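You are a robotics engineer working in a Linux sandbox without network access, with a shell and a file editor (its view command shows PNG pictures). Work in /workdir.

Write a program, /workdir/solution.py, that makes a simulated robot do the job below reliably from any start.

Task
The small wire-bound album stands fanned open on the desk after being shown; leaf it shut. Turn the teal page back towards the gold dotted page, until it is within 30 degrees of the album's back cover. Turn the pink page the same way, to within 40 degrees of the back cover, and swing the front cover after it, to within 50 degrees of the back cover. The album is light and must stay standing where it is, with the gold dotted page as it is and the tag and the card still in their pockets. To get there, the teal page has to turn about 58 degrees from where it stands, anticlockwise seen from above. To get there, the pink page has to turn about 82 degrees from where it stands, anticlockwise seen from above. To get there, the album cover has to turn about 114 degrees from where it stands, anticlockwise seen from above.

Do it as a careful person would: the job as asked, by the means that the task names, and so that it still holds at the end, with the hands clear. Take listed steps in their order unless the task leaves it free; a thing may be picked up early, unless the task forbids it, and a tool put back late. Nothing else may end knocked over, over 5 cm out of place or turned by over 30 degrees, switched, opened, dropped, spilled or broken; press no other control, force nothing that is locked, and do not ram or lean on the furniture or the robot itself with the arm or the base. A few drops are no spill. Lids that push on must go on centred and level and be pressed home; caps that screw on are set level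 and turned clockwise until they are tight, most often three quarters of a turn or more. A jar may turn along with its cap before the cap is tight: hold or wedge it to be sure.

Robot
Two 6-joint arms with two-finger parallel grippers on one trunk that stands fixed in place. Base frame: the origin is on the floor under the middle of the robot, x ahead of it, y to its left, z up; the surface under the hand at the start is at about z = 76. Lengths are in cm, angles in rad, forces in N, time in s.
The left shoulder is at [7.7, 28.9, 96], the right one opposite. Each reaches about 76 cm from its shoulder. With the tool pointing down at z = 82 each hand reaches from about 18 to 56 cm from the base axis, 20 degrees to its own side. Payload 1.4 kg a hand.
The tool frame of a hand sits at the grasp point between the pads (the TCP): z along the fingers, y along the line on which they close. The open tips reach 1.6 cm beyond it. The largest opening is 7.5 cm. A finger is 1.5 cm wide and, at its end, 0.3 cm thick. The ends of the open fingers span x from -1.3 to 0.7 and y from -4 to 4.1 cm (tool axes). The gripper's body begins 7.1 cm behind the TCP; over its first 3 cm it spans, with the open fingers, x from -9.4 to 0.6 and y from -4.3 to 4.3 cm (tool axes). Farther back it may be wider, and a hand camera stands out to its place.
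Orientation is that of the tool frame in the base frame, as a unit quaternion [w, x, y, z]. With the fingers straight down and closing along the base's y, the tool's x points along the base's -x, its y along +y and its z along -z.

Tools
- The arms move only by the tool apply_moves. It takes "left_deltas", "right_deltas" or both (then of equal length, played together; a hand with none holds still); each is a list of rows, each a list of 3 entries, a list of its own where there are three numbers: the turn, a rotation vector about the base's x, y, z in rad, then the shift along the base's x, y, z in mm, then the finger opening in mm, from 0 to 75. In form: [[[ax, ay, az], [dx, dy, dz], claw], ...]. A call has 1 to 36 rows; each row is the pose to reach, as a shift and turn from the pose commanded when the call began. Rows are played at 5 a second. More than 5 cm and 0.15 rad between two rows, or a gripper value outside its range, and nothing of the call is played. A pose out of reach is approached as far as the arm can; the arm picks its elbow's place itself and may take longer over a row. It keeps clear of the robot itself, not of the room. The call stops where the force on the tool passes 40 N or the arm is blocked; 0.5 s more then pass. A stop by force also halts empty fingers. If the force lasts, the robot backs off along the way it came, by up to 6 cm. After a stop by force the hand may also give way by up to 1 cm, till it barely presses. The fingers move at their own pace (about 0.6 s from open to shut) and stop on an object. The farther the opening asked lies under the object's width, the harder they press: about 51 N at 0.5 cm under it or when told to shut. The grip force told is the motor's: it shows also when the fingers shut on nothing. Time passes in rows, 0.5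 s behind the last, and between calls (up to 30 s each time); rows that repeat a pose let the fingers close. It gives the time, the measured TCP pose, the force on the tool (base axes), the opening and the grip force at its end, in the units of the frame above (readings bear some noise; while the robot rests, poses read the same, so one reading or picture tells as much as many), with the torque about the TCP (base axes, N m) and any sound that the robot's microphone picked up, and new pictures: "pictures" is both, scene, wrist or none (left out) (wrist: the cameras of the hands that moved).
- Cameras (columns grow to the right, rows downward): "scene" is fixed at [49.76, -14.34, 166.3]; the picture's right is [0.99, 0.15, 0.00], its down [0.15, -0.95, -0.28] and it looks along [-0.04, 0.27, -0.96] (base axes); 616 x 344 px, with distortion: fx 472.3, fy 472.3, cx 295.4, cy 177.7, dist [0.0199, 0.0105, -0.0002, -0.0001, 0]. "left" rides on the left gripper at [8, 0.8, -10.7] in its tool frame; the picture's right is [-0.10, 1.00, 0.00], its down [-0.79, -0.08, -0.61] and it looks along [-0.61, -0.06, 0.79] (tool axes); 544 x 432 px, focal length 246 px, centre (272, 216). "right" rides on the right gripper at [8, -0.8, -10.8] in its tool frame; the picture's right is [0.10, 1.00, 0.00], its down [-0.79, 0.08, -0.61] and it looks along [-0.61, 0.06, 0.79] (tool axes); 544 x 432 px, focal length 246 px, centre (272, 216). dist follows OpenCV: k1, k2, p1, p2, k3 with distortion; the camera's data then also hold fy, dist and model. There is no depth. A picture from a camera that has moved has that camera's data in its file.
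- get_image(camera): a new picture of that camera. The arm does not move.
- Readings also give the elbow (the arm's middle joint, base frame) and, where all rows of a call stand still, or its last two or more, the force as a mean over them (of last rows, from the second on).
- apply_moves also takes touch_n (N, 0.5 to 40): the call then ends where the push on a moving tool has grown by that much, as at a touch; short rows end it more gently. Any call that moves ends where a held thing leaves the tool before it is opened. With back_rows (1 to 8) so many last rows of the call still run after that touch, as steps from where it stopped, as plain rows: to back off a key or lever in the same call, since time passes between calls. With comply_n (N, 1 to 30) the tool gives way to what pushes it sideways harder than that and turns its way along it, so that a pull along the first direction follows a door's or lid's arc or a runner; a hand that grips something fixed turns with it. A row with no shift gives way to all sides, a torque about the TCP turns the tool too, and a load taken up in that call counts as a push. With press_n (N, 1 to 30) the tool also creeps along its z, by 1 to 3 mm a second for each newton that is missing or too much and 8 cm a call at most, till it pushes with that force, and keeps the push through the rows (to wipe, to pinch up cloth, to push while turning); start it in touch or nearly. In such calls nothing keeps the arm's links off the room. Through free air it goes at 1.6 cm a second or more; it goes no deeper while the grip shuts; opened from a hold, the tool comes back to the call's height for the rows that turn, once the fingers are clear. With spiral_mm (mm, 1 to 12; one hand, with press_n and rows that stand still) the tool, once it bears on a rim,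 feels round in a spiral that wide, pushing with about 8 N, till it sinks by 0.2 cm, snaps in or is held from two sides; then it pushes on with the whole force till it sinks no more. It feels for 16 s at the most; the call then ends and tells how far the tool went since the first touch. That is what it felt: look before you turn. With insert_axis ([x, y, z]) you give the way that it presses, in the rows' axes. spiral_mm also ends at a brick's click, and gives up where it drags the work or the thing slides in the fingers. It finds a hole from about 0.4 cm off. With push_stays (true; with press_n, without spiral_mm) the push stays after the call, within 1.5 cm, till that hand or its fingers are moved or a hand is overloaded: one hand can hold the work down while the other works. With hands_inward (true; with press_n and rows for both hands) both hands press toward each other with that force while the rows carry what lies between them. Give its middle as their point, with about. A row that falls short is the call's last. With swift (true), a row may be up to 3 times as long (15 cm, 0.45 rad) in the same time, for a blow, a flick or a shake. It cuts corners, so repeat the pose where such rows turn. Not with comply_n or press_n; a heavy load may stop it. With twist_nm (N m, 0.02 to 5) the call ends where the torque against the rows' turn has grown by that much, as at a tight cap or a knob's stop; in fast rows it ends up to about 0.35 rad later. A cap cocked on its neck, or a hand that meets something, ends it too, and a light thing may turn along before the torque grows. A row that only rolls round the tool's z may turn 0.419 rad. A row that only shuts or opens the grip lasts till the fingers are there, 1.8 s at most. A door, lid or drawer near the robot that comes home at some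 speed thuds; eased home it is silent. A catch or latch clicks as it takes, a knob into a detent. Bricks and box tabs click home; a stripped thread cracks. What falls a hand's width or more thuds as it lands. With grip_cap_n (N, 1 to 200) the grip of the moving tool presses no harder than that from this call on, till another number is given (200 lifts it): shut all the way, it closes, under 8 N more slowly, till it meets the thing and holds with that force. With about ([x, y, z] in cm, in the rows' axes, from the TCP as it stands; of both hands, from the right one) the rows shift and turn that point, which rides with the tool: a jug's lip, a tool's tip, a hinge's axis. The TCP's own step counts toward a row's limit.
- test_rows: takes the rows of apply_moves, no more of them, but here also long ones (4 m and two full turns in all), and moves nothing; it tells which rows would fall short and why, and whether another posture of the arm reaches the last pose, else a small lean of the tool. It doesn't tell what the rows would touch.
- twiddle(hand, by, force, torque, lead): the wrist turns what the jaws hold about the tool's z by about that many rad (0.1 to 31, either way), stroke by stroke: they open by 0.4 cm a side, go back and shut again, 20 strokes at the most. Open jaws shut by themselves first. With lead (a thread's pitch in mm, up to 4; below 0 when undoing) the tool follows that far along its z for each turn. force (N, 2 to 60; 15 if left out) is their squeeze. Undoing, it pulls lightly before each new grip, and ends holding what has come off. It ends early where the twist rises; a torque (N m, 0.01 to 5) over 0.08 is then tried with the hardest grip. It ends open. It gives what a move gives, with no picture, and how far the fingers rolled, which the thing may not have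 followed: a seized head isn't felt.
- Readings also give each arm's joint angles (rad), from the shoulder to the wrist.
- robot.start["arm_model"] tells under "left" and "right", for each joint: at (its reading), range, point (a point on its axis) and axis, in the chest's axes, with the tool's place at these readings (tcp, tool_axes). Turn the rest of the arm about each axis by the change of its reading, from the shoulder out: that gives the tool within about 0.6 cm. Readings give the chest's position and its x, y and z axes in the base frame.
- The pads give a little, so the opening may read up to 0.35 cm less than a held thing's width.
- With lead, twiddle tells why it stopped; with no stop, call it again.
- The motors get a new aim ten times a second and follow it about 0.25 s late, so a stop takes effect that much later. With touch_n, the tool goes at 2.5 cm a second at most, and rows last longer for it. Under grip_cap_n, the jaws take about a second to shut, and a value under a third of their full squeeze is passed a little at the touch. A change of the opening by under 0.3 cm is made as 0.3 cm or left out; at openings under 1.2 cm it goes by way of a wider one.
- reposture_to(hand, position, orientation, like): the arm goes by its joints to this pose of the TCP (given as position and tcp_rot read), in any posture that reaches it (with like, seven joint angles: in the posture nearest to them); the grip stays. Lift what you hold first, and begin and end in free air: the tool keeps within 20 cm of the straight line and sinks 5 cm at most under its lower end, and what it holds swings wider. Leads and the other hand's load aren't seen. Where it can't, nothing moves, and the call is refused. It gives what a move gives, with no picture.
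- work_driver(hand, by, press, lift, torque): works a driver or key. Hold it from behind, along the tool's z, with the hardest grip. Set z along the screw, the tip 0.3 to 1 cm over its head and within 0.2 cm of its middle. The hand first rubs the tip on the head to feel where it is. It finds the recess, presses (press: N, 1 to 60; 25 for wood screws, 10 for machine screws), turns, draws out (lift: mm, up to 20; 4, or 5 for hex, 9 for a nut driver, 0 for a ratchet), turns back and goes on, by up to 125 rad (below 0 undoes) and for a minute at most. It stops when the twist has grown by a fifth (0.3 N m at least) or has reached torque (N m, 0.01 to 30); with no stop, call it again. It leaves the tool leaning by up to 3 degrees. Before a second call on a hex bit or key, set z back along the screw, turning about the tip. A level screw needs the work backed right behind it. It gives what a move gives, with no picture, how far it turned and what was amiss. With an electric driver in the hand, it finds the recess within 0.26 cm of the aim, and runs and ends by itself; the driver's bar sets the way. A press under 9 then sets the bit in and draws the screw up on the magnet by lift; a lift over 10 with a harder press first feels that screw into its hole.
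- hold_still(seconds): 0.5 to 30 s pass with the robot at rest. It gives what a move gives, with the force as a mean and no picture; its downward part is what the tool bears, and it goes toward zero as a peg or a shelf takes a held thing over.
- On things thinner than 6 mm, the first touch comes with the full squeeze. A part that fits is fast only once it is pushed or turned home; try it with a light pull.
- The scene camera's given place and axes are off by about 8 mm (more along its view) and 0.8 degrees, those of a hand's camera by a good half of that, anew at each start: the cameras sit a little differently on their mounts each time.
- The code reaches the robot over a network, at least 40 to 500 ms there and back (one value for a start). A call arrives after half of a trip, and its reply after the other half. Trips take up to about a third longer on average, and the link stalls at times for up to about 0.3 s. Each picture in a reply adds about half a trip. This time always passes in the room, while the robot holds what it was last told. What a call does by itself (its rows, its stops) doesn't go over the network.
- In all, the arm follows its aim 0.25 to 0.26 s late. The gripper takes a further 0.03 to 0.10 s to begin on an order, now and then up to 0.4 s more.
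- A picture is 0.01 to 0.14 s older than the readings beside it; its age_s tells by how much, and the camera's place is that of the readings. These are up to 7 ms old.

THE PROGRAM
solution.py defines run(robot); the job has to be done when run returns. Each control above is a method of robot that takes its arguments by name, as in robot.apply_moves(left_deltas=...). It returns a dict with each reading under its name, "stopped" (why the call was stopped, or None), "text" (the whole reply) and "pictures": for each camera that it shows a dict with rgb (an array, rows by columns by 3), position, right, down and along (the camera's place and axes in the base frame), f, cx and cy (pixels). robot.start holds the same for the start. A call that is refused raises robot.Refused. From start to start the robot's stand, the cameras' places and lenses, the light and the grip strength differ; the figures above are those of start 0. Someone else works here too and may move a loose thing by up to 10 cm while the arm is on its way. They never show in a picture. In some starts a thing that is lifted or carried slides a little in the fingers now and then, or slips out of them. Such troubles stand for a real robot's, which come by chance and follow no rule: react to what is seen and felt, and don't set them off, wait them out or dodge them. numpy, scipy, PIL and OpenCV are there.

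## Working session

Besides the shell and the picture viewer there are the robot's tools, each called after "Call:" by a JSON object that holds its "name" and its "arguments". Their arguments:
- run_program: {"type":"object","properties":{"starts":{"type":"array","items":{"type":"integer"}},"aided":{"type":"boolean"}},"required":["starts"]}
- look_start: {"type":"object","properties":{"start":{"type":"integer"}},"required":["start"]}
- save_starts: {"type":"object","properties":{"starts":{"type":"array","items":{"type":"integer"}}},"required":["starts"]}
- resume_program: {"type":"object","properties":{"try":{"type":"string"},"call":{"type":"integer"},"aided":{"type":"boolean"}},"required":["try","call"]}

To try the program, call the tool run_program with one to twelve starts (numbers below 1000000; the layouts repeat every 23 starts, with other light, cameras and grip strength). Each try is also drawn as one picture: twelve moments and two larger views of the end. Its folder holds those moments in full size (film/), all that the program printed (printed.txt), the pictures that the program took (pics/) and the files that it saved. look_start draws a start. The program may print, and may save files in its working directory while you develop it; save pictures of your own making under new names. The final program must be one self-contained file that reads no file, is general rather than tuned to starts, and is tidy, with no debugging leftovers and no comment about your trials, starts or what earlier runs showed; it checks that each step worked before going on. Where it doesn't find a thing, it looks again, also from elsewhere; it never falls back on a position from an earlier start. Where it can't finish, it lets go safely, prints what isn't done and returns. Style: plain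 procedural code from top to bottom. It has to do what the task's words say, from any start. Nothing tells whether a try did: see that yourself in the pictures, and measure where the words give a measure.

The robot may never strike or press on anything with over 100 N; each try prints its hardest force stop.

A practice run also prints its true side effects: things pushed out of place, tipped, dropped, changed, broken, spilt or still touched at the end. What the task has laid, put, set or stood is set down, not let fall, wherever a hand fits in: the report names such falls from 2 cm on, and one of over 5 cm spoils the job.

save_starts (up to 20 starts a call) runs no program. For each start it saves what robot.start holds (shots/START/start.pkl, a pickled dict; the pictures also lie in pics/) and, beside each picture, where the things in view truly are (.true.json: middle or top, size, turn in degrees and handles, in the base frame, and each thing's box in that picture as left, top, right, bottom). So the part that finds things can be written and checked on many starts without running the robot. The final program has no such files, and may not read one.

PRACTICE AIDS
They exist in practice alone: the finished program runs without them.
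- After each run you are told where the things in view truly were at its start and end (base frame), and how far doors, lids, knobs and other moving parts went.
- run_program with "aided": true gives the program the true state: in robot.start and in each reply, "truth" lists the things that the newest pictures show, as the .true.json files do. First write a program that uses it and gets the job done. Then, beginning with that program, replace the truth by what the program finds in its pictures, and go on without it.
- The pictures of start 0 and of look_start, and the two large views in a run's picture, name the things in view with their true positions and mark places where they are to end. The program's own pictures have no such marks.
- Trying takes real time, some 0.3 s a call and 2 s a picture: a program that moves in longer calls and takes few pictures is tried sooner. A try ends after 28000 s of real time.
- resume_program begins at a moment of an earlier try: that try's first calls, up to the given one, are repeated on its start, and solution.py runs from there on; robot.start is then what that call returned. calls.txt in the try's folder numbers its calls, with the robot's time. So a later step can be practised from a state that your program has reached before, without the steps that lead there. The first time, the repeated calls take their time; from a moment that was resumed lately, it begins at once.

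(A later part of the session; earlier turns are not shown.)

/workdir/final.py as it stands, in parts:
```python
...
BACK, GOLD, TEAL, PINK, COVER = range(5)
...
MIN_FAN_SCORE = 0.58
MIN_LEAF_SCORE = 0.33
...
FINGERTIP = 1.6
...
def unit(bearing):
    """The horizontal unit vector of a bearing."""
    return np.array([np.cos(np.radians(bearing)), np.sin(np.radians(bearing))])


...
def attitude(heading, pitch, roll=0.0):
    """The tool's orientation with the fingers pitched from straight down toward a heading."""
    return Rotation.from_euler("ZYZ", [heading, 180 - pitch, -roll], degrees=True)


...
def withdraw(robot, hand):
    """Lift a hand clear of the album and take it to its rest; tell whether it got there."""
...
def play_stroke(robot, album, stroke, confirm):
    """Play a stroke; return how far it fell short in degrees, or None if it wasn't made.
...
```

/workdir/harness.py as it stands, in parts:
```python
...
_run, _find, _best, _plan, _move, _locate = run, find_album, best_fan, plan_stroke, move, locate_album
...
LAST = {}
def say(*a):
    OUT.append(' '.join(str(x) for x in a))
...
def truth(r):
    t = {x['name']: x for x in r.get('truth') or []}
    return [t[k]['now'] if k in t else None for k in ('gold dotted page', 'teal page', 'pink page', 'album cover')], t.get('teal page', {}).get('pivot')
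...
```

```bash
cd /workdir && cat final.py && cat harness.py && cat cfg.py && cat runs/007_start18/trace.txt
```

```text
"""Leaf a standing, wire-bound album shut.

The album is found by the bright top edges of its leaves, which fan out from the spine.
Each leaf in turn is nudged round the spine with the tips of the shut fingers: nothing is
gripped, so the light album is not dragged along. After every stroke the hand leaves and
the leaves are measured again.

Lengths are in cm and angles in degrees. A bearing is a direction on the desk,
anticlockwise from the base's x; a leaf's opening is its angle from the back cover.
"""
import cv2
import numpy as np
from scipy.spatial.transform import Rotation

# The leaves in the order of the binding, and what the job asks of them.
BACK, GOLD, TEAL, PINK, COVER = range(5)
NAMES = {TEAL: "teal page", PINK: "pink page", COVER: "front cover"}
LIMITS = {TEAL: 30.0, PINK: 40.0, COVER: 50.0}
GOALS = {TEAL: 15.0, PINK: 22.0, COVER: 30.0}
GOAL_TOLERANCE = 4.0
LEAF_SPACING = 7.0

# The album's shape: how high it stands, how far each leaf lies beside the spine's axis
# (anticlockwise) and the stretch of its top edge that tag, ribbon and neighbours leave bare.
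DESK_Z = 76.0
TOP_Z = DESK_Z + 12.45
LEAF_OFFSETS = (0.95, 0.65, 0.45, 0.2, -0.55)
LEAF_EDGES = ((0.5, 18.0), (8.0, 18.0), (1.5, 18.0), (8.0, 19.0), (0.5, 19.5))

# The search: the square within the arms' reach where the spine may stand, the least angle
# at which two edges are told apart, and the most by which the gold page stands off the back.
SEARCH_MIDDLE = np.array([58.0, 0.0])
SEARCH_HALF = 22.0
VIEW_HALF = SEARCH_HALF + 25.0
VIEW_STEP = 0.1
MIN_GAP = 3.0
GOLD_GAP = 12.0
MIN_FAN_SCORE = 0.58
MIN_LEAF_SCORE = 0.33

# The strokes: the fingertip's distance from the spine and its height.
HOVER = (23.0, TOP_Z + 8.5)
ENTRY = (22.0, TOP_Z - 0.5)
PUSH = (14.0, TOP_Z - 4.0)
STANDOFF = 20.0
FIRST_STROKE_MARGIN = 14.0
MAX_STROKES = 8

# The arms. Poses are a TCP position with the hand's heading, pitch and roll.
FINGERTIP = 1.6
MAX_WRIST_YAW = 40.0
SHOULDERS = {"left": np.array([6.0, 30.0]), "right": np.array([6.0, -30.0])}
RESTS = {"left": ([32.0, 42.0, 100.0], (25, 35, 0)),
         "right": ([32.0, -42.0, 100.0], (-25, 35, 0))}
LOOKOUTS = {"right": ([52.0, -3.5, 114.0], (61, 48, -109)),
            "left": ([52.0, -2.5, 114.0], (-42, 44, 106))}


# ---------------------------------------------------------------- finding the album

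def unit(bearing):
    """The horizontal unit vector of a bearing."""
    return np.array([np.cos(np.radians(bearing)), np.sin(np.radians(bearing))])


def top_view(picture):
    """The picture's log brightness in red, mapped onto the plane of the album's top edges."""
    ticks = np.arange(-VIEW_HALF, VIEW_HALF, VIEW_STEP)
    x, y = np.meshgrid(SEARCH_MIDDLE[0] + ticks, SEARCH_MIDDLE[1] + ticks)
    rays = np.dstack([x, y, np.full_like(x, TOP_Z)]) - picture["position"]
    depth = np.maximum(rays @ picture["along"], 1.0)
    u, v = rays @ picture["right"] / depth, rays @ picture["down"] / depth
    k1, k2 = picture.get("dist", (0.0, 0.0))[:2]
    radius2 = np.minimum(u * u + v * v, 2.0)
    focal = picture["f"] * (1 + k1 * radius2 + k2 * radius2 ** 2)
    columns, rows = picture["cx"] + focal * u, picture["cy"] + focal * v
    red = cv2.GaussianBlur(picture["rgb"][..., 0].astype(np.float32), (0, 0), 0.5)
    return cv2.remap(np.log(red + 15), columns.astype(np.float32), rows.astype(np.float32),
                     cv2.INTER_LINEAR, borderValue=np.nan)


def edge_scores(view, eye, spines, bearings):
    """How well each leaf's top edge shows (-1 to 1), by leaf, bearing and place of the spine.

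    An edge is brighter than what lies to both sides of it. The side toward the camera
    counts less, because the leaf's own face is seen there.
    """
    row_step, column_step, flank, full_contrast = 0.5, 0.1, 4, 0.3
    scores = np.empty((len(LEAF_OFFSETS), len(bearings), len(spines)), np.float32)
    for index, bearing in enumerate(bearings):
        along, across = unit(bearing), unit(bearing + 90)
        s, t = spines @ along, spines @ across
        s0, t0 = s.min(), t.min() - 2.0
        size = int((t.max() + 2.0 - t0) / column_step), int((s.max() + 21.0 - s0) / row_step)
        corner = s0 * along + t0 * across - (SEARCH_MIDDLE - VIEW_HALF)
        warp = np.column_stack([across * column_step, along * row_step, corner]) / VIEW_STEP
        strip = cv2.warpAffine(view, warp, size, borderValue=np.nan,
                               flags=cv2.INTER_LINEAR | cv2.WARP_INVERSE_MAP)
        rise = np.nan_to_num(np.clip((strip - np.roll(strip, flank, 1)) / full_contrast, -1, 1))
        fall = -np.roll(rise, -flank, 1)
        before_eye = t0 + column_step * np.arange(size[0]) < eye @ across
        edge = np.where(before_eye, 2 * rise + fall, rise + 2 * fall) / 3
        for leaf, (offset, (first, last)) in enumerate(zip(LEAF_OFFSETS, LEAF_EDGES)):
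            lines = cv2.blur(edge, (1, round((last - first) / row_step) + 1), anchor=(0, 0))
            rows = ((s + first - s0) / row_step).astype(np.float32)[None]
            columns = ((t + offset - t0) / column_step).astype(np.float32)[None]
            scores[leaf, index] = cv2.remap(lines, columns, rows, cv2.INTER_LINEAR)[0]
    return scores


def best_fan(view, eye, middle, half, step, turn_step):
    """The spine within a square and the bearings, in binding order, that show best."""
    ticks = np.arange(-half, half + step / 2, step)
    spines = middle + np.dstack(np.meshgrid(ticks, ticks)).reshape(-1, 2)
    bearings = np.arange(-20.0, -280.0, -turn_step)
    totals = edge_scores(view, eye, spines, bearings)
    gap, span = round(MIN_GAP / turn_step), round((GOLD_GAP - MIN_GAP) / turn_step)
    for leaf in (GOLD, TEAL, PINK, COVER):
        if leaf == GOLD:
            before = cv2.dilate(totals[BACK], np.ones((span + 1, 1), np.uint8), anchor=(0, span))
        else:
            before = np.maximum.accumulate(totals[leaf - 1], axis=0)
        totals[leaf, :gap] = -np.inf
        totals[leaf, gap:] += before[:-gap]
    index, spine = np.unravel_index(totals[COVER].argmax(), totals[COVER].shape)
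    chosen = [index]
    for leaf in (PINK, TEAL, GOLD, BACK):
        high = chosen[0] - gap
        low = max(high - span, 0) if leaf == BACK else 0
        chosen.insert(0, low + totals[leaf, low:high + 1, spine].argmax())
    scores = np.diff(totals[np.arange(len(chosen)), chosen, spine], prepend=0.0)
    return spines[spine], bearings[chosen], scores


def find_album(robot, camera):
    """The album in a new picture of this camera, or None where it doesn't show clearly."""
    picture = robot.get_image(camera=camera)["pictures"][camera]
    view, eye = top_view(picture), np.asarray(picture["position"])[:2]
    spine, _, _ = best_fan(view, eye, SEARCH_MIDDLE, SEARCH_HALF, 0.4, 1.0)
    spine, bearings, scores = best_fan(view, eye, spine, 1.5, 0.1, 0.5)
    if scores.mean() < MIN_FAN_SCORE or scores.min() < MIN_LEAF_SCORE:
        return None
    return {"camera": camera, "spine": spine, "bearings": bearings,
            "openings": bearings[BACK] - bearings}


def locate_album(robot):
    """Find the album from overhead, or failing that with a hand's camera held above it."""
    for _ in range(2):
        album = find_album(robot, "scene") or find_album(robot, "scene")
        for hand, lookout in LOOKOUTS.items():
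            if album is None:
                swing_to(robot, hand, lookout)
                album = find_album(robot, hand)
                swing_to(robot, hand, RESTS[hand])
        if album is not None:
            return album
    return None


def same_place(album, other, shift=1.5, turn=5.0):
    """Whether two sightings by one camera have the spine and the back cover alike."""
    return (other is not None and album["camera"] == other["camera"]
            and np.linalg.norm(album["spine"] - other["spine"]) <= shift
            and abs(album["bearings"][BACK] - other["bearings"][BACK]) <= turn)


# ---------------------------------------------------------------- moving the hands

def attitude(heading, pitch, roll=0.0):
    """The tool's orientation with the fingers pitched from straight down toward a heading."""
    return Rotation.from_euler("ZYZ", [heading, 180 - pitch, -roll], degrees=True)


def read_pose(reading, hand):
    """A hand's measured position and orientation."""
    w, x, y, z = reading[hand + "_tcp_rot"]
    return np.array(reading[hand + "_position"]), Rotation.from_quat([x, y, z, w])


def make_rows(start, poses, step, turn_step):
    """Rows, with the fingers shut, that lead from a start pose through the poses."""
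    rows = []
    for (from_position, from_turn), (position, turn) in zip([start] + poses, poses):
        shift, swing = position - from_position, (turn * from_turn.inv()).as_rotvec()
        count = int(max(np.linalg.norm(shift) / step, np.linalg.norm(swing) / turn_step)) + 1
        for part in np.arange(1, count + 1) / count:
            row_turn = Rotation.from_rotvec(part * swing) * from_turn * start[1].inv()
            row_shift = 10 * (from_position + part * shift - start[0])
            rows.append([row_turn.as_rotvec().tolist(), row_shift.tolist(), 0])
    return rows


def move(robot, hand, poses, step=4.0):
    """Move a hand through poses; return its fingertip's place, or None if it didn't arrive."""
    start = read_pose(robot.hold_still(seconds=0.5), hand)
    reading = robot.apply_moves(**{hand + "_deltas": make_rows(start, poses, step, 0.13)})
    position, turn = read_pose(reading, hand)
    if reading["stopped"] or np.linalg.norm(position - poses[-1][0]) > 3.5:
        return None
    return position + turn.apply([0, 0, FINGERTIP])


def swing_to(robot, hand, pose):
    """Take a hand through free air to a far pose, by the arm's joints."""
    position, angles = pose
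    x, y, z, w = attitude(*angles).as_quat()
    robot.reposture_to(hand=hand, position=position, orientation=[w, x, y, z])


def withdraw(robot, hand):
    """Lift a hand clear of the album and take it to its rest; tell whether it got there."""
    position, turn = read_pose(robot.hold_still(seconds=0.5), hand)
    rest, angles = RESTS[hand]
    poses = [(np.array(rest), attitude(*angles))]
    if position[2] < HOVER[1] - 3.0:
        poses.insert(0, (np.append(position[:2], HOVER[1]), turn))
    return move(robot, hand, poses) is not None


# ---------------------------------------------------------------- turning the leaves

def tip_place(album, leaf, bearing, radius):
    """Where the fingertip meets a leaf's front face when the leaf stands at a bearing."""
    beside = LEAF_OFFSETS[leaf] - 0.5
    return album["spine"] + radius * unit(bearing) + beside * unit(bearing + 90)


def wrist_yaw(album, leaf, hand, bearing, radius):
    """The arm's own heading toward a place on a leaf's arc, and the yaw wanted on top of it.

    The fingers should point a little into the push, so that their tip touches first, but
    not so much that the hand behind them swings into the next leaf.
    """
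    dx, dy = tip_place(album, leaf, bearing, radius) - SHOULDERS[hand]
    heading = np.degrees(np.arctan2(dy, dx))
    inward = bearing + 180
    room = bearing - album["bearings"][leaf + 1] - 10 if leaf != COVER else np.inf
    slant = min(max(inward - heading, 20.0), room, 110.0)
    return heading, inward - slant - heading


def finger_pose(album, leaf, hand, bearing, station, max_yaw=MAX_WRIST_YAW):
    """The pose with the fingertip at a bearing and at a station's radius and height."""
    radius, height = station
    tip = tip_place(album, leaf, bearing, radius)
    heading, yaw = wrist_yaw(album, leaf, hand, bearing, radius)
    pitch = np.interp(np.linalg.norm(tip - SHOULDERS[hand]), [58.0, 72.0], [50.0, 64.0])
    turn = attitude(heading + np.clip(yaw, -max_yaw, max_yaw), pitch)
    return np.append(tip, height) - turn.apply([0, 0, FINGERTIP]), turn


def plan_stroke(robot, album, leaf, goal, leads, push):
    """Choose a hand and the poses of one stroke toward an opening; None if neither reaches.

    leads holds, by hand, the bearing at which it last left a leaf and how far that leaf
    was then seen ahead of its fingertip. Without a lead from nearby, the stroke stops
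    short by as much as camera and arm may be off.
    """
    now, target = album["bearings"][leaf], album["bearings"][BACK] - goal
    first = now - STANDOFF
    if leaf != COVER:
        first = max(first, (now + album["bearings"][leaf + 1]) / 2)

    def effort(hand):
        yaw = wrist_yaw(album, leaf, hand, first, push[0])[1]
        return abs(yaw) + np.linalg.norm(tip_place(album, leaf, target, push[0]) - SHOULDERS[hand])

    reading = robot.hold_still(seconds=0.5)
    for hand in sorted(SHOULDERS, key=effort):
        seen_at, lead = leads.get(hand, (np.inf, 0.0))
        last = target - (lead if abs(target - seen_at) <= 30.0 else FIRST_STROKE_MARGIN)
        last = max(last, first + 4.0)
        for share in (1.0, 0.8, 0.6):
            end = first + share * (last - first)
            arc = np.linspace(first, end, min(int((end - first) / 4) + 2, 24))
            stroke = {
                "hand": hand, "end": end,
                "hover": [finger_pose(album, leaf, hand, first, HOVER, max_yaw=0.0)],
                "enter": [finger_pose(album, leaf, hand, first, place) for place in (ENTRY, push)],
                "sweep": [finger_pose(album, leaf, hand, bearing, push) for bearing in arc[1:]],
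                "leave": [finger_pose(album, leaf, hand, max(end - 12.0, first), place)
                          for place in (push, HOVER)]}
            poses = stroke["hover"] + stroke["enter"] + stroke["sweep"] + stroke["leave"]
            rows = make_rows(read_pose(reading, hand), poses, np.inf, np.inf)
            if "every row is in reach" in robot.test_rows(**{hand + "_deltas": rows})["text"]:
                return stroke
    return None


def play_stroke(robot, album, stroke, confirm):
    """Play a stroke; return how far it fell short in degrees, or None if it wasn't made.

    With confirm, the album must still be seen in its place when the hand has come near.
    """
    hand = stroke["hand"]
    if move(robot, hand, stroke["hover"]) is None:
        return None
    if confirm and not same_place(album, find_album(robot, "scene")):
        return None
    if move(robot, hand, stroke["enter"], step=2.0) is None:
        return None
    tip = move(robot, hand, stroke["sweep"], step=2.0)
    move(robot, hand, stroke["leave"], step=2.0)
    return tip


def turn_leaf(robot, album, leaf, leads):
    """Turn one leaf to its goal; return the last sighting and what went wrong, or None."""
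    goal = max(GOALS[leaf], album["openings"][leaf - 1] + LEAF_SPACING)
    goal = min(goal, LIMITS[leaf] - 2 * GOAL_TOLERANCE)
    push, confirm = PUSH, True
    for _ in range(MAX_STROKES):
        if album["openings"][leaf] <= goal + GOAL_TOLERANCE:
            break
        stroke = plan_stroke(robot, album, leaf, goal, leads, push)
        if stroke is None:
            return album, "it is out of reach"
        tip = play_stroke(robot, album, stroke, confirm)
        if not withdraw(robot, stroke["hand"]):
            return album, f"the {stroke['hand']} hand is blocked"
        before, album = album, locate_album(robot)
        if album is None:
            return before, "the album is no longer seen"
        stayed = same_place(before, album)
        confirm = tip is not None or not stayed
        if not stayed:
            leads.clear()
        elif tip is not None:
            bearing = album["bearings"][leaf]
            ahead = (tip_place(album, leaf, bearing, 0.0) - tip[:2]) @ unit(bearing + 90)
            lead = np.degrees(ahead / push[0])
            if abs(lead) <= FIRST_STROKE_MARGIN + 4.0:
                leads[stroke["hand"]] = bearing, lead
            elif lead < 0:
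                # The finger passed the leaf's end: the next stroke reaches farther in.
                push = (max(push[0] - 2.0, PUSH[0] - 4.0), push[1])
    if album["openings"][leaf] > LIMITS[leaf] - GOAL_TOLERANCE:
        return album, "it doesn't follow the finger"
    return album, None


def shut_album(robot):
    """Do the job; return the list of what isn't done."""
    if not all([withdraw(robot, hand) for hand in RESTS]):
        return ["a hand is blocked, so no leaf is turned"]
    first = album = locate_album(robot)
    if album is None:
        return ["the album isn't found, so no leaf is turned"]
    undone, leads = [], {}
    for leaf in NAMES:
        album, trouble = turn_leaf(robot, album, leaf, leads)
        if trouble:
            undone.append(f"stopped at the {NAMES[leaf]}: {trouble}")
            break
    for leaf, name in NAMES.items():
        opening = album["openings"][leaf]
        print(f"{name}: last seen {opening:.0f} degrees from the back cover")
        if opening > LIMITS[leaf]:
            undone.append(f"the {name} isn't within {LIMITS[leaf]:.0f} degrees")
    if abs(album["openings"][GOLD] - first["openings"][GOLD]) > 5.0:
        undone.append("the gold dotted page has turned")
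    if album["camera"] == first["camera"] and not same_place(first, album, 3.0, 10.0):
        undone.append("the album doesn't stand where it was first seen")
    return undone


def run(robot):
    try:
        undone = shut_album(robot)
    except robot.Refused as refusal:
        undone = [f"the album isn't shut: a move was refused ({refusal})"]
        for hand in RESTS:
            try:
                withdraw(robot, hand)
            except robot.Refused:
                undone.append(f"the {hand} hand isn't back at its rest")
    print("Not done: " + "; ".join(undone) if undone else "The album is shut.")


# ======== practice harness ========
import pickle
np.set_printoptions(precision=1, suppress=True, linewidth=200)
_run, _find, _best, _plan, _move, _locate = run, find_album, best_fan, plan_stroke, move, locate_album
LOG = []
OUT = []
LAST = {}
def say(*a):
    OUT.append(' '.join(str(x) for x in a))
def best_fan(*a):
    LAST['fan'] = _best(*a); return LAST['fan']
class Spy:
    def __init__(s, r): s.r = r; s.Refused = r.Refused; s.start = r.start
    def __getattr__(s, n): return getattr(s.r, n)
    def get_image(s, camera):
        r = s.r.get_image(camera=camera); LAST['reply'] = r
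        LOG.append(dict(r, kind=LAST.get('kind', 'x')))
        if camera == 'scene' and BLIND:
            p = dict(r['pictures']['scene']); p['rgb'] = p['rgb'] * 0 + 60; r = dict(r, pictures={'scene': p})
        return r
    def test_rows(s, **k):
        r = s.r.test_rows(**k)
        if 'every row' not in r['text']: say('  test:', r['text'][:200])
        return r
def truth(r):
    t = {x['name']: x for x in r.get('truth') or []}
    return [t[k]['now'] if k in t else None for k in ('gold dotted page', 'teal page', 'pink page', 'album cover')], t.get('teal page', {}).get('pivot')
def find_album(robot, camera):
    a = _find(robot, camera); s, b, sc = LAST['fan']
    say('  see', camera, a is not None, s, 'back', b[0], b[0] - b[1:], (100 * sc).astype(int), 'true', *truth(LAST['reply'])); return a
def plan_stroke(robot, album, leaf, goal, leads, push):
    s = _plan(robot, album, leaf, goal, leads, push)
    say('plan', NAMES[leaf], 'goal', goal, s and (s['hand'], round(float(album['bearings'][0] - s['end']), 1)), {k: np.round(v, 1) for k, v in leads.items()}, push[0]); return s
def move(robot, hand, poses, step=4.0):
    t = _move(robot, hand, poses, step)
    if t is None: say('  MOVE FAILED', hand, poses[-1][0])
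    return t
def locate_album(robot):
    LAST['kind'] = 'park'; a = _locate(robot)
    LAST['n'] = LAST.get('n', 0) + 1
    if EXTRA_LOOKS and LAST['n'] in (1, 2, 4, 6):
        for hand, name, pose in EXTRA_LOOKS:
            LAST['kind'] = name
            try:
                swing_to(robot, hand, pose); find_album(robot, hand); swing_to(robot, hand, RESTS[hand])
            except robot.Refused as e: say('refused', name, e)
    LAST['kind'] = 'hover'
    return a
def run(robot):
    try: _run(Spy(robot))
    finally:
        open('trace.txt', 'w').write('\n'.join(OUT) + '\n')
        if robot.start.get('truth'): pickle.dump((LOG, robot.start['arm_model']), open('log.pkl', 'wb'))
BLIND = False
EXTRA_LOOKS = [('right','rlow',LOOKOUTS['right']),('left','llow',LOOKOUTS['left']),('right','rhigh',([43.5,-2.6,128.],(28,53,119)))]
  see scene True [60.3  4.5] back -79.5 [  3.   70.5  99.5 139. ] [90 76 87 74 86] true [None, 70.0, 100.0, 139.3] [62.8, 3.0, 82.2]
  see right True [63.4  4.1] back -75.5 [  3.   71.   99.5 138. ] [69 40 86 83 90] true [3.2, 70.0, 100.0, 139.3] [62.8, 3.0, 82.2]
  see left True [61.7  3.6] back -81.5 [  3.5  70.  100.  140. ] [66 34 82 83 94] true [3.2, 70.0, 100.0, 139.3] [62.8, 3.0, 82.2]
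  see right True [64.3  3.6] back -75.5 [  3.   71.  100.5 139. ] [83 55 99 75 93] true [None, 70.0, 100.0, 139.3] [62.8, 3.0, 82.2]
plan teal page goal 15.0 ('right', 29.0) {} 14.0
  see scene True [60.4  4.5] back -80.0 [  3.   70.   99.  138.5] [86 74 89 75 91] true [3.2, 70.0, 100.0, 139.3] [62.8, 3.0, 82.2]
  see scene True [60.2  4.5] back -79.0 [  3.   40.5 100.  139.5] [93 76 94 73 86] true [None, 40.1, 100.3, 139.5] [62.7, 3.0, 82.2]
  see right True [63.3  4.1] back -75.0 [  3.5  41.5 100.  138.5] [74 38 89 79 90] true [3.2, 40.1, 100.3, 139.5] [62.7, 3.0, 82.2]
  see left True [61.5  3.7] back -81.5 [  3.   39.5 100.  140. ] [69 39 83 75 94] true [3.2, 40.1, 100.3, 139.5] [62.7, 3.0, 82.2]
  see right True [64.2  3.8] back -75.0 [  3.   41.  100.5 139.5] [86 55 90 75 87] true [None, 40.1, 100.3, 139.5] [62.7, 3.0, 82.2]
plan teal page goal 15.0 ('right', 3.9) {'right': array([-119.5,  -11.1])} 14.0
  see scene True [60.2  4.5] back -79.0 [  3.   40.5 100.  139.5] [93 76 94 73 86] true [3.2, 40.1, 100.3, 139.5] [62.7, 3.0, 82.2]
  see scene True [60.1  4.6] back -78.5 [  3.  15. 100. 140.] [93 98 82 69 91] true [None, 13.6, 100.9, 140.0] [62.7, 2.9, 82.2]
plan pink page goal 22.0 ('left', 36.0) {'right': array([-93.5, -10.8])} 14.0
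  see scene True [60.1  4.6] back -78.5 [  3.  15. 100. 140.] [93 98 83 68 91] true [3.1, 13.6, 100.9, 140.0] [62.7, 2.9, 82.2]
  see scene True [60.   4.4] back -77.5 [  3.   15.5  48.5 141.5] [86 95 91 91 76] true [None, 13.8, 48.2, 140.4] [62.6, 2.9, 82.2]
  see right True [63.3  3.6] back -74.0 [  3.   15.5  50.5 141. ] [67 47 80 84 78] true [2.5, 13.8, 48.2, 140.4] [62.6, 2.9, 82.2]
  see left True [61.9  3.5] back -80.0 [  3.   14.   48.5 141.5] [67 45 81 75 89] true [2.5, 13.8, 48.2, 140.4] [62.6, 2.9, 82.2]
  see right True [64.1  3.6] back -74.0 [  3.   15.   49.5 140.5] [81 55 82 86 79] true [None, 13.8, 48.2, 140.4] [62.6, 2.9, 82.2]
plan pink page goal 22.0 ('right', 11.2) {'right': array([-93.5, -10.8]), 'left': array([-126. ,  -11.7])} 14.0
  see scene True [60.   4.4] back -77.5 [  3.   15.5  48.5 141.5] [86 94 90 93 77] true [2.5, 13.8, 48.2, 140.4] [62.6, 2.9, 82.2]
  see scene True [60.   4.3] back -77.5 [  3.   14.5  22.5 141.5] [86 74 97 98 78] true [None, 13.8, 21.7, 140.5] [62.6, 2.8, 82.2]
plan front cover goal 30.0 ('left', 18.3) {'right': array([-100. ,  -11.1]), 'left': array([-126. ,  -11.7])} 14.0
  see scene True [60.   4.3] back -77.5 [  3.   14.5  22.5 141.5] [85 71 97 98 78] true [2.1, 13.8, 21.7, 140.5] [62.6, 2.8, 82.2]
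  see scene True [60.4  4. ] back -78.5 [ 3.  15.5 23.5 30.5] [68 80 97 99 96] true [None, 14.0, 22.0, 29.2] [63.0, 2.7, 82.2]
  see right False [63.5  3.8] back -74.5 [ 3. 15. 24. 32.] [58 28 81 95 75] true [1.8, 14.0, 22.0, 29.2] [63.0, 2.7, 82.2]
  see left True [62.1  3.2] back -80.5 [ 3.  14.5 23.  30.5] [51 39 80 79 84] true [1.8, 14.0, 22.0, 29.2] [63.0, 2.7, 82.2]
  see right True [64.4  3.2] back -74.5 [ 3.  15.5 24.  31.5] [56 39 92 94 87] true [None, 14.0, 22.0, 29.2] [63.0, 2.7, 82.2]
```

View /workdir/runs/007_start18/film.png

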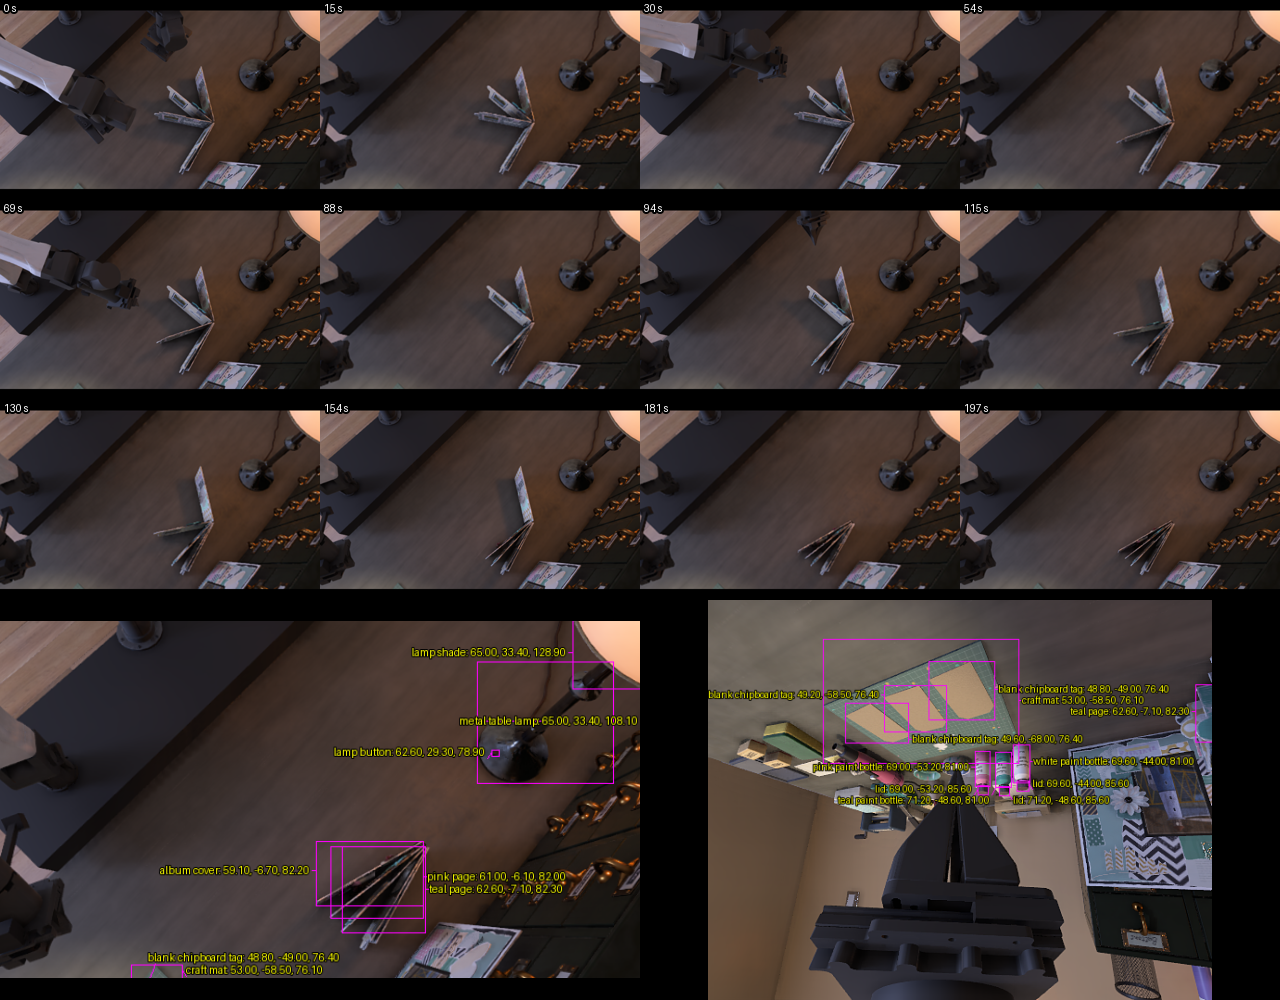

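```bash
cd /workdir && python3 - <<'EOF'
s = open('final.py').read()
def rep(a, b):
    global s
    assert s.count(a) == 1, a
    s = s.replace(a, b)
rep('LOOKOUTS = {"right": ([52.0, -3.5, 114.0], (61, 48, -109)),', 'LOOKOUTS = {"right": ([43.5, -2.6, 128.0], (28, 53, 119)),')
rep('''    if scores.mean() < MIN_FAN_SCORE or scores.min() < MIN_LEAF_SCORE:''',
    '''    if scores.mean() < MIN_FAN_SCORE or np.delete(scores, GOLD).min() < MIN_LEAF_SCORE:''')
rep('''                "hand": hand, "end": end,
''', '''                "hand": hand,
''')
rep('''    """Play a stroke; return how far it fell short in degrees, or None if it wasn't made.

    With confirm, the album must still be seen in its place when the hand has come near.
    """''', '''    """Play a stroke; return where the fingertip stopped pushing, or None if it broke off.

    With confirm, the album must still be seen in its place when the hand has come near.
    """''')
rep('''        tip = play_stroke(robot, album, stroke, confirm)
''', '''        tip = play_stroke(robot, album, stroke, confirm and album["camera"] == "scene")
''')
rep('''        confirm = tip is not None or not stayed
''', '''        # A stroke that broke off only because the arm hid the album is made without that look.
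        confirm = tip is not None or not stayed
''')
open('final.py', 'w').write(s)
h = open('harness.py').read()
h = h.replace("s and (s['hand'], round(float(album['bearings'][0] - s['end']), 1))", "s and s['hand']")
open('harness.py', 'w').write(h)
EOF
printf 'BLIND = True\nEXTRA_LOOKS = []\n' > cfg.py && cat final.py harness.py cfg.py > solution.py && python3 -c "import ast;ast.parse(open('solution.py').read())"
```

```text
(no output)
```

Call:
{"name": "run_program", "arguments": {"starts": [5,6,7], "aided": true}}

```text
start 5: the program ran to its end; ended at 155 s after 101 calls; force stops 0; side effects: none; picture: runs/008_start5/film.png
truly, at the start (base frame, cm): teal page middle [54.4, -2.2, 82.3], turned to 70.0 degrees (shut 0.0, open 182.0); pink page middle [53.7, 3.0, 82.0], turned to 100.0 degrees (shut 0.0, open 186.0); album cover middle [55.2, 9.8, 82.2], turned to 139.3 degrees (shut 0.0, open 194.0); journal card middle [51.7, -3.7, 84.8], turned -150.0 degrees; dotted tag middle [56.6, 3.2, 84.0], turned -180.0 degrees; gold dotted page middle [64.5, -6.6, 82.6], turned to 3.2 degrees (shut 0.0, open 178.0); blank chipboard tag middle [48.8, -49.0, 76.4], turned -87.0 degrees; scrapbook album middle [64.5, -6.2, 82.2], turned -90.0 degrees; scrapbook layout middle [75.5, -18.5, 91.3], turned -90.0 degrees; metal table lamp middle [65.0, 33.4, 108.1], turned -90.0 degrees; lamp button middle [62.6, 29.3, 78.9], slid to -0.0 (shut 0.0, open 0.4); lid middle [69.6, -44.0, 85.6], turned -112.0 degrees; white paint bottle middle [69.6, -44.0, 81.0], turned -112.0 degrees; blank chipboard tag middle [49.2, -58.5, 76.4], turned -92.0 degrees
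truly, at the end (base frame, cm): teal page middle [62.6, -7.3, 82.3], turned to 14.8 degrees (shut 0.0, open 182.0); pink page middle [60.7, -6.3, 82.0], turned to 24.5 degrees (shut 0.0, open 186.0); album cover middle [58.5, -6.6, 82.2], turned to 33.6 degrees (shut 0.0, open 194.0); blank chipboard tag middle [48.8, -49.0, 76.4], turned -87.0 degrees; blank chipboard tag middle [49.2, -58.5, 76.4], turned -92.0 degrees; metal table lamp middle [65.0, 33.4, 108.1], turned -90.0 degrees; craft mat middle [53.0, -58.5, 76.1], turned -90.0 degrees; blank chipboard tag middle [49.6, -68.0, 76.4], turned -85.0 degrees; lamp button middle [62.6, 29.3, 78.9], slid to -0.0 (shut 0.0, open 0.4); lid middle [69.6, -44.0, 85.6], turned -112.0 degrees; lid middle [69.0, -53.2, 85.6], turned -59.0 degrees; lid middle [71.2, -48.6, 85.6], turned -80.0 degrees; white paint bottle middle [69.6, -44.0, 81.0], turned -112.0 degrees; pink paint bottle middle [69.0, -53.2, 81.0], turned -59.0 degrees; teal paint bottle middle [71.2, -48.6, 81.0], turned -80.0 degrees; lamp shade middle [65.0, 33.4, 128.9], turned to 0.0 degrees (shut 0.0, open 360.0)
truly, parts that move: teal page turns from 0 (shut) to 182 (open) degrees: 70 at the start, 13.8 to 70 on the way, 14.8 at the end; pink page turns from 0 (shut) to 186 (open) degrees: 100 at the start, 24 to 101.4 on the way, 24.5 at the end; album cover turns from 0 (shut) to 194 (open) degrees: 139.3 at the start, 33.6 to 140.7 on the way, 33.6 at the end; gold dotted page turns from 0 (shut) to 178 (open) degrees: 3.2 at the start, 3 to 3.4 on the way, 3 at the end; lamp button slides from 0 (shut) to 4 (open) mm: -0 at the start, -0 to -0 on the way, -0 at the end; lamp shade turns from 0 (shut) to 360 (open) degrees: 0 at the start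, 0 to 0 on the way, 0 at the end; white drawer slides from 0 (shut) to 240 (open) mm: 0 at the start, 0 to 0 on the way, 0 at the end; purple drawer slides from 0 (shut) to 240 (open) mm: 0 at the start, 0 to 0 on the way, 0 at the end
teal page: last seen 15 degrees from the back cover
pink page: last seen 24 degrees from the back cover
front cover: last seen 33 degrees from the back cover
The album is shut.

start 6: the program ran to its end; ended at 165 s after 101 calls; force stops 0; side effects: none; picture: runs/008_start6/film.png
truly, at the start (base frame, cm): teal page middle [59.4, 2.8, 82.3], turned to 70.0 degrees (shut 0.0, open 182.0); pink page middle [58.7, 8.0, 82.0], turned to 100.0 degrees (shut 0.0, open 186.0); album cover middle [60.2, 14.8, 82.2], turned to 139.3 degrees (shut 0.0, open 194.0); journal card middle [56.7, 1.3, 84.8], turned -150.0 degrees; dotted tag middle [61.6, 8.2, 84.0], turned -180.0 degrees; blank chipboard tag middle [53.8, -44.0, 76.4], turned -87.0 degrees; gold dotted page middle [69.5, -1.6, 82.6], turned to 3.2 degrees (shut 0.0, open 178.0)
truly, at the end (base frame, cm): teal page middle [67.4, -2.2, 82.3], turned to 14.7 degrees (shut 0.0, open 182.0); pink page middle [65.5, -1.2, 82.0], turned to 24.6 degrees (shut 0.0, open 186.0); album cover middle [63.6, -1.7, 82.2], turned to 31.7 degrees (shut 0.0, open 194.0); blank chipboard tag middle [53.8, -44.0, 76.4], turned -87.0 degrees; blank chipboard tag middle [54.2, -53.5, 76.4], turned -92.0 degrees; craft mat middle [58.0, -53.5, 76.1], turned -90.0 degrees; blank chipboard tag middle [54.6, -63.0, 76.4], turned -85.0 degrees; metal table lamp middle [70.0, 38.4, 108.1], turned -90.0 degrees; lamp button middle [67.6, 34.3, 78.9], slid to -0.0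 (shut 0.0, open 0.4); lid middle [74.0, -48.2, 85.6], turned -59.0 degrees; lid middle [74.6, -39.0, 85.6], turned -112.0 degrees
truly, parts that move: teal page turns from 0 (shut) to 182 (open) degrees: 70 at the start, 14.1 to 70 on the way, 14.7 at the end; pink page turns from 0 (shut) to 186 (open) degrees: 100 at the start, 24.3 to 101.3 on the way, 24.6 at the end; album cover turns from 0 (shut) to 194 (open) degrees: 139.3 at the start, 31.7 to 141.1 on the way, 31.7 at the end; gold dotted page turns from 0 (shut) to 178 (open) degrees: 3.2 at the start, 2.1 to 3.2 on the way, 2.1 at the end; lamp button slides from 0 (shut) to 4 (open) mm: -0 at the start, -0 to -0 on the way, -0 at the end; white drawer slides from 0 (shut) to 240 (open) mm: 0 at the start, 0 to 0 on the way, 0 at the end; purple drawer slides from 0 (shut) to 240 (open) mm: 0 at the start, 0 to 0 on the way, 0 at the end; tickets drawer slides from 0 (shut) to 240 (open) mm: 0 at the start, 0 to 0 on the way, 0 at the end
teal page: last seen 16 degrees from the back cover
pink page: last seen 26 degrees from the back cover
front cover: last seen 33 degrees from the back cover
The album is shut.

start 7: the program ran to its end; ended at 156 s after 101 calls; force stops 0; side effects: none; picture: runs/008_start7/film.png
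truly, at the start (base frame, cm): teal page middle [54.4, -7.2, 82.3], turned to 70.0 degrees (shut 0.0, open 182.0); pink page middle [53.7, -2.0, 82.0], turned to 100.0 degrees (shut 0.0, open 186.0); album cover middle [55.2, 4.8, 82.2], turned to 139.3 degrees (shut 0.0, open 194.0); journal card middle [51.7, -8.7, 84.8], turned -150.0 degrees; dotted tag middle [56.6, -1.8, 84.0], turned -180.0 degrees; gold dotted page middle [64.5, -11.6, 82.6], turned to 3.2 degrees (shut 0.0, open 178.0); scrapbook album middle [64.5, -11.2, 82.2], turned -90.0 degrees; blank chipboard tag middle [48.8, -54.0, 76.4], turned -87.0 degrees; metal table lamp middle [65.0, 28.4, 108.1], turned -90.0 degrees; lamp button middle [62.6, 24.3, 78.9], slid to -0.0 (shut 0.0, open 0.4); scrapbook layout middle [75.5, -23.5, 91.3], turned -90.0 degrees
truly, at the end (base frame, cm): teal page middle [62.3, -12.3, 82.3], turned to 15.9 degrees (shut 0.0, open 182.0); pink page middle [60.6, -11.2, 82.0], turned to 24.7 degrees (shut 0.0, open 186.0); album cover middle [58.6, -11.7, 82.2], turned to 32.4 degrees (shut 0.0, open 194.0); blank chipboard tag middle [48.8, -54.0, 76.4], turned -87.0 degrees; metal table lamp middle [65.0, 28.4, 108.1], turned -90.0 degrees; blank chipboard tag middle [49.2, -63.5, 76.4], turned -92.0 degrees; craft mat middle [53.0, -63.5, 76.1], turned -90.0 degrees; lid middle [69.6, -49.0, 85.6], turned -112.0 degrees; metal table lamp cord middle [54.9, 69.4, 76.9]; blank chipboard tag middle [49.6, -73.0, 76.4], turned -85.0 degrees; journal card middle [61.8, -15.1, 84.8], turned -96.0 degrees; lid middle [69.0, -58.2, 85.6], turned -59.0 degrees; white paint bottle middle [69.6, -49.0, 81.0], turned -112.0 degrees; lid middle [71.2, -53.6, 85.6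], turned -80.0 degrees; pink paint bottle middle [69.0, -58.2, 81.0], turned -59.0 degrees
truly, parts that move: teal page turns from 0 (shut) to 182 (open) degrees: 70 at the start, 15.4 to 70 on the way, 15.9 at the end; pink page turns from 0 (shut) to 186 (open) degrees: 100 at the start, 24.4 to 101.6 on the way, 24.7 at the end; album cover turns from 0 (shut) to 194 (open) degrees: 139.3 at the start, 32.4 to 141.2 on the way, 32.4 at the end; gold dotted page turns from 0 (shut) to 178 (open) degrees: 3.2 at the start, 3.2 to 3.4 on the way, 3.2 at the end; lamp button slides from 0 (shut) to 4 (open) mm: -0 at the start, -0 to -0 on the way, -0 at the end; lamp shade turns from 0 (shut) to 360 (open) degrees: 0 at the start, 0 to 0 on the way, 0 at the end; tickets drawer slides from 0 (shut) to 240 (open) mm: 0 at the start, 0 to 0 on the way, 0 at the end; twine drawer slides from 0 (shut) to 240 (open) mm: 0 at the start, 0 to 0 on the way, 0 at the end
teal page: last seen 16 degrees from the back cover
pink page: last seen 24 degrees from the back cover
front cover: last seen 32 degrees from the back cover
The album is shut.
```

```bash
cd /workdir && cat > shove.py <<'EOF'

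_play = play_stroke
def play_stroke(robot, album, stroke, confirm):
    if not LAST.get('shoved'):
        LAST['shoved'] = True
        sp = np.array(truth(LAST['reply'])[1][:2])
        def P(xy, z, turn): return (np.array([xy[0], xy[1], z]) - turn.apply([0, 0, FINGERTIP]), turn)
        if sp[1] > 5:      # push from behind the cover toward the right and the robot
            hand, turn = 'left', attitude(-55, 50)
            a, b = sp + [1.0, 4.0], sp + [-2.5, -7.0]
        elif sp[1] > 0:    # push inside the wide gap, away from the robot and to the left
            hand, turn = 'right', attitude(55, 50)
            a, b = sp + 6 * unit(-117), sp + 3.5 * unit(63)
        else:
            hand, turn = 'left', attitude(-65, 50)
            a, b = sp + [1.0, 4.0], sp + [0.0, -8.0]
        _move(robot, hand, [P(a, 98, turn)])
        _move(robot, hand, [P(a, 81, turn), P(b, 81, turn)], step=1.5)
        _move(robot, hand, [P(b + 0.25 * (a - b), 81, turn), P(b + 0.25 * (a - b), 98, turn)], step=2.0)
        withdraw(robot, hand)
        say('shoved')
    return _play(robot, album, stroke, confirm)
EOF
printf 'BLIND = False\nEXTRA_LOOKS = []\n' > cfg.py && cat final.py harness.py cfg.py shove.py > solution.py && python3 -c "import ast;ast.parse(open('solution.py').read())"
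```

```text
(no output)
```

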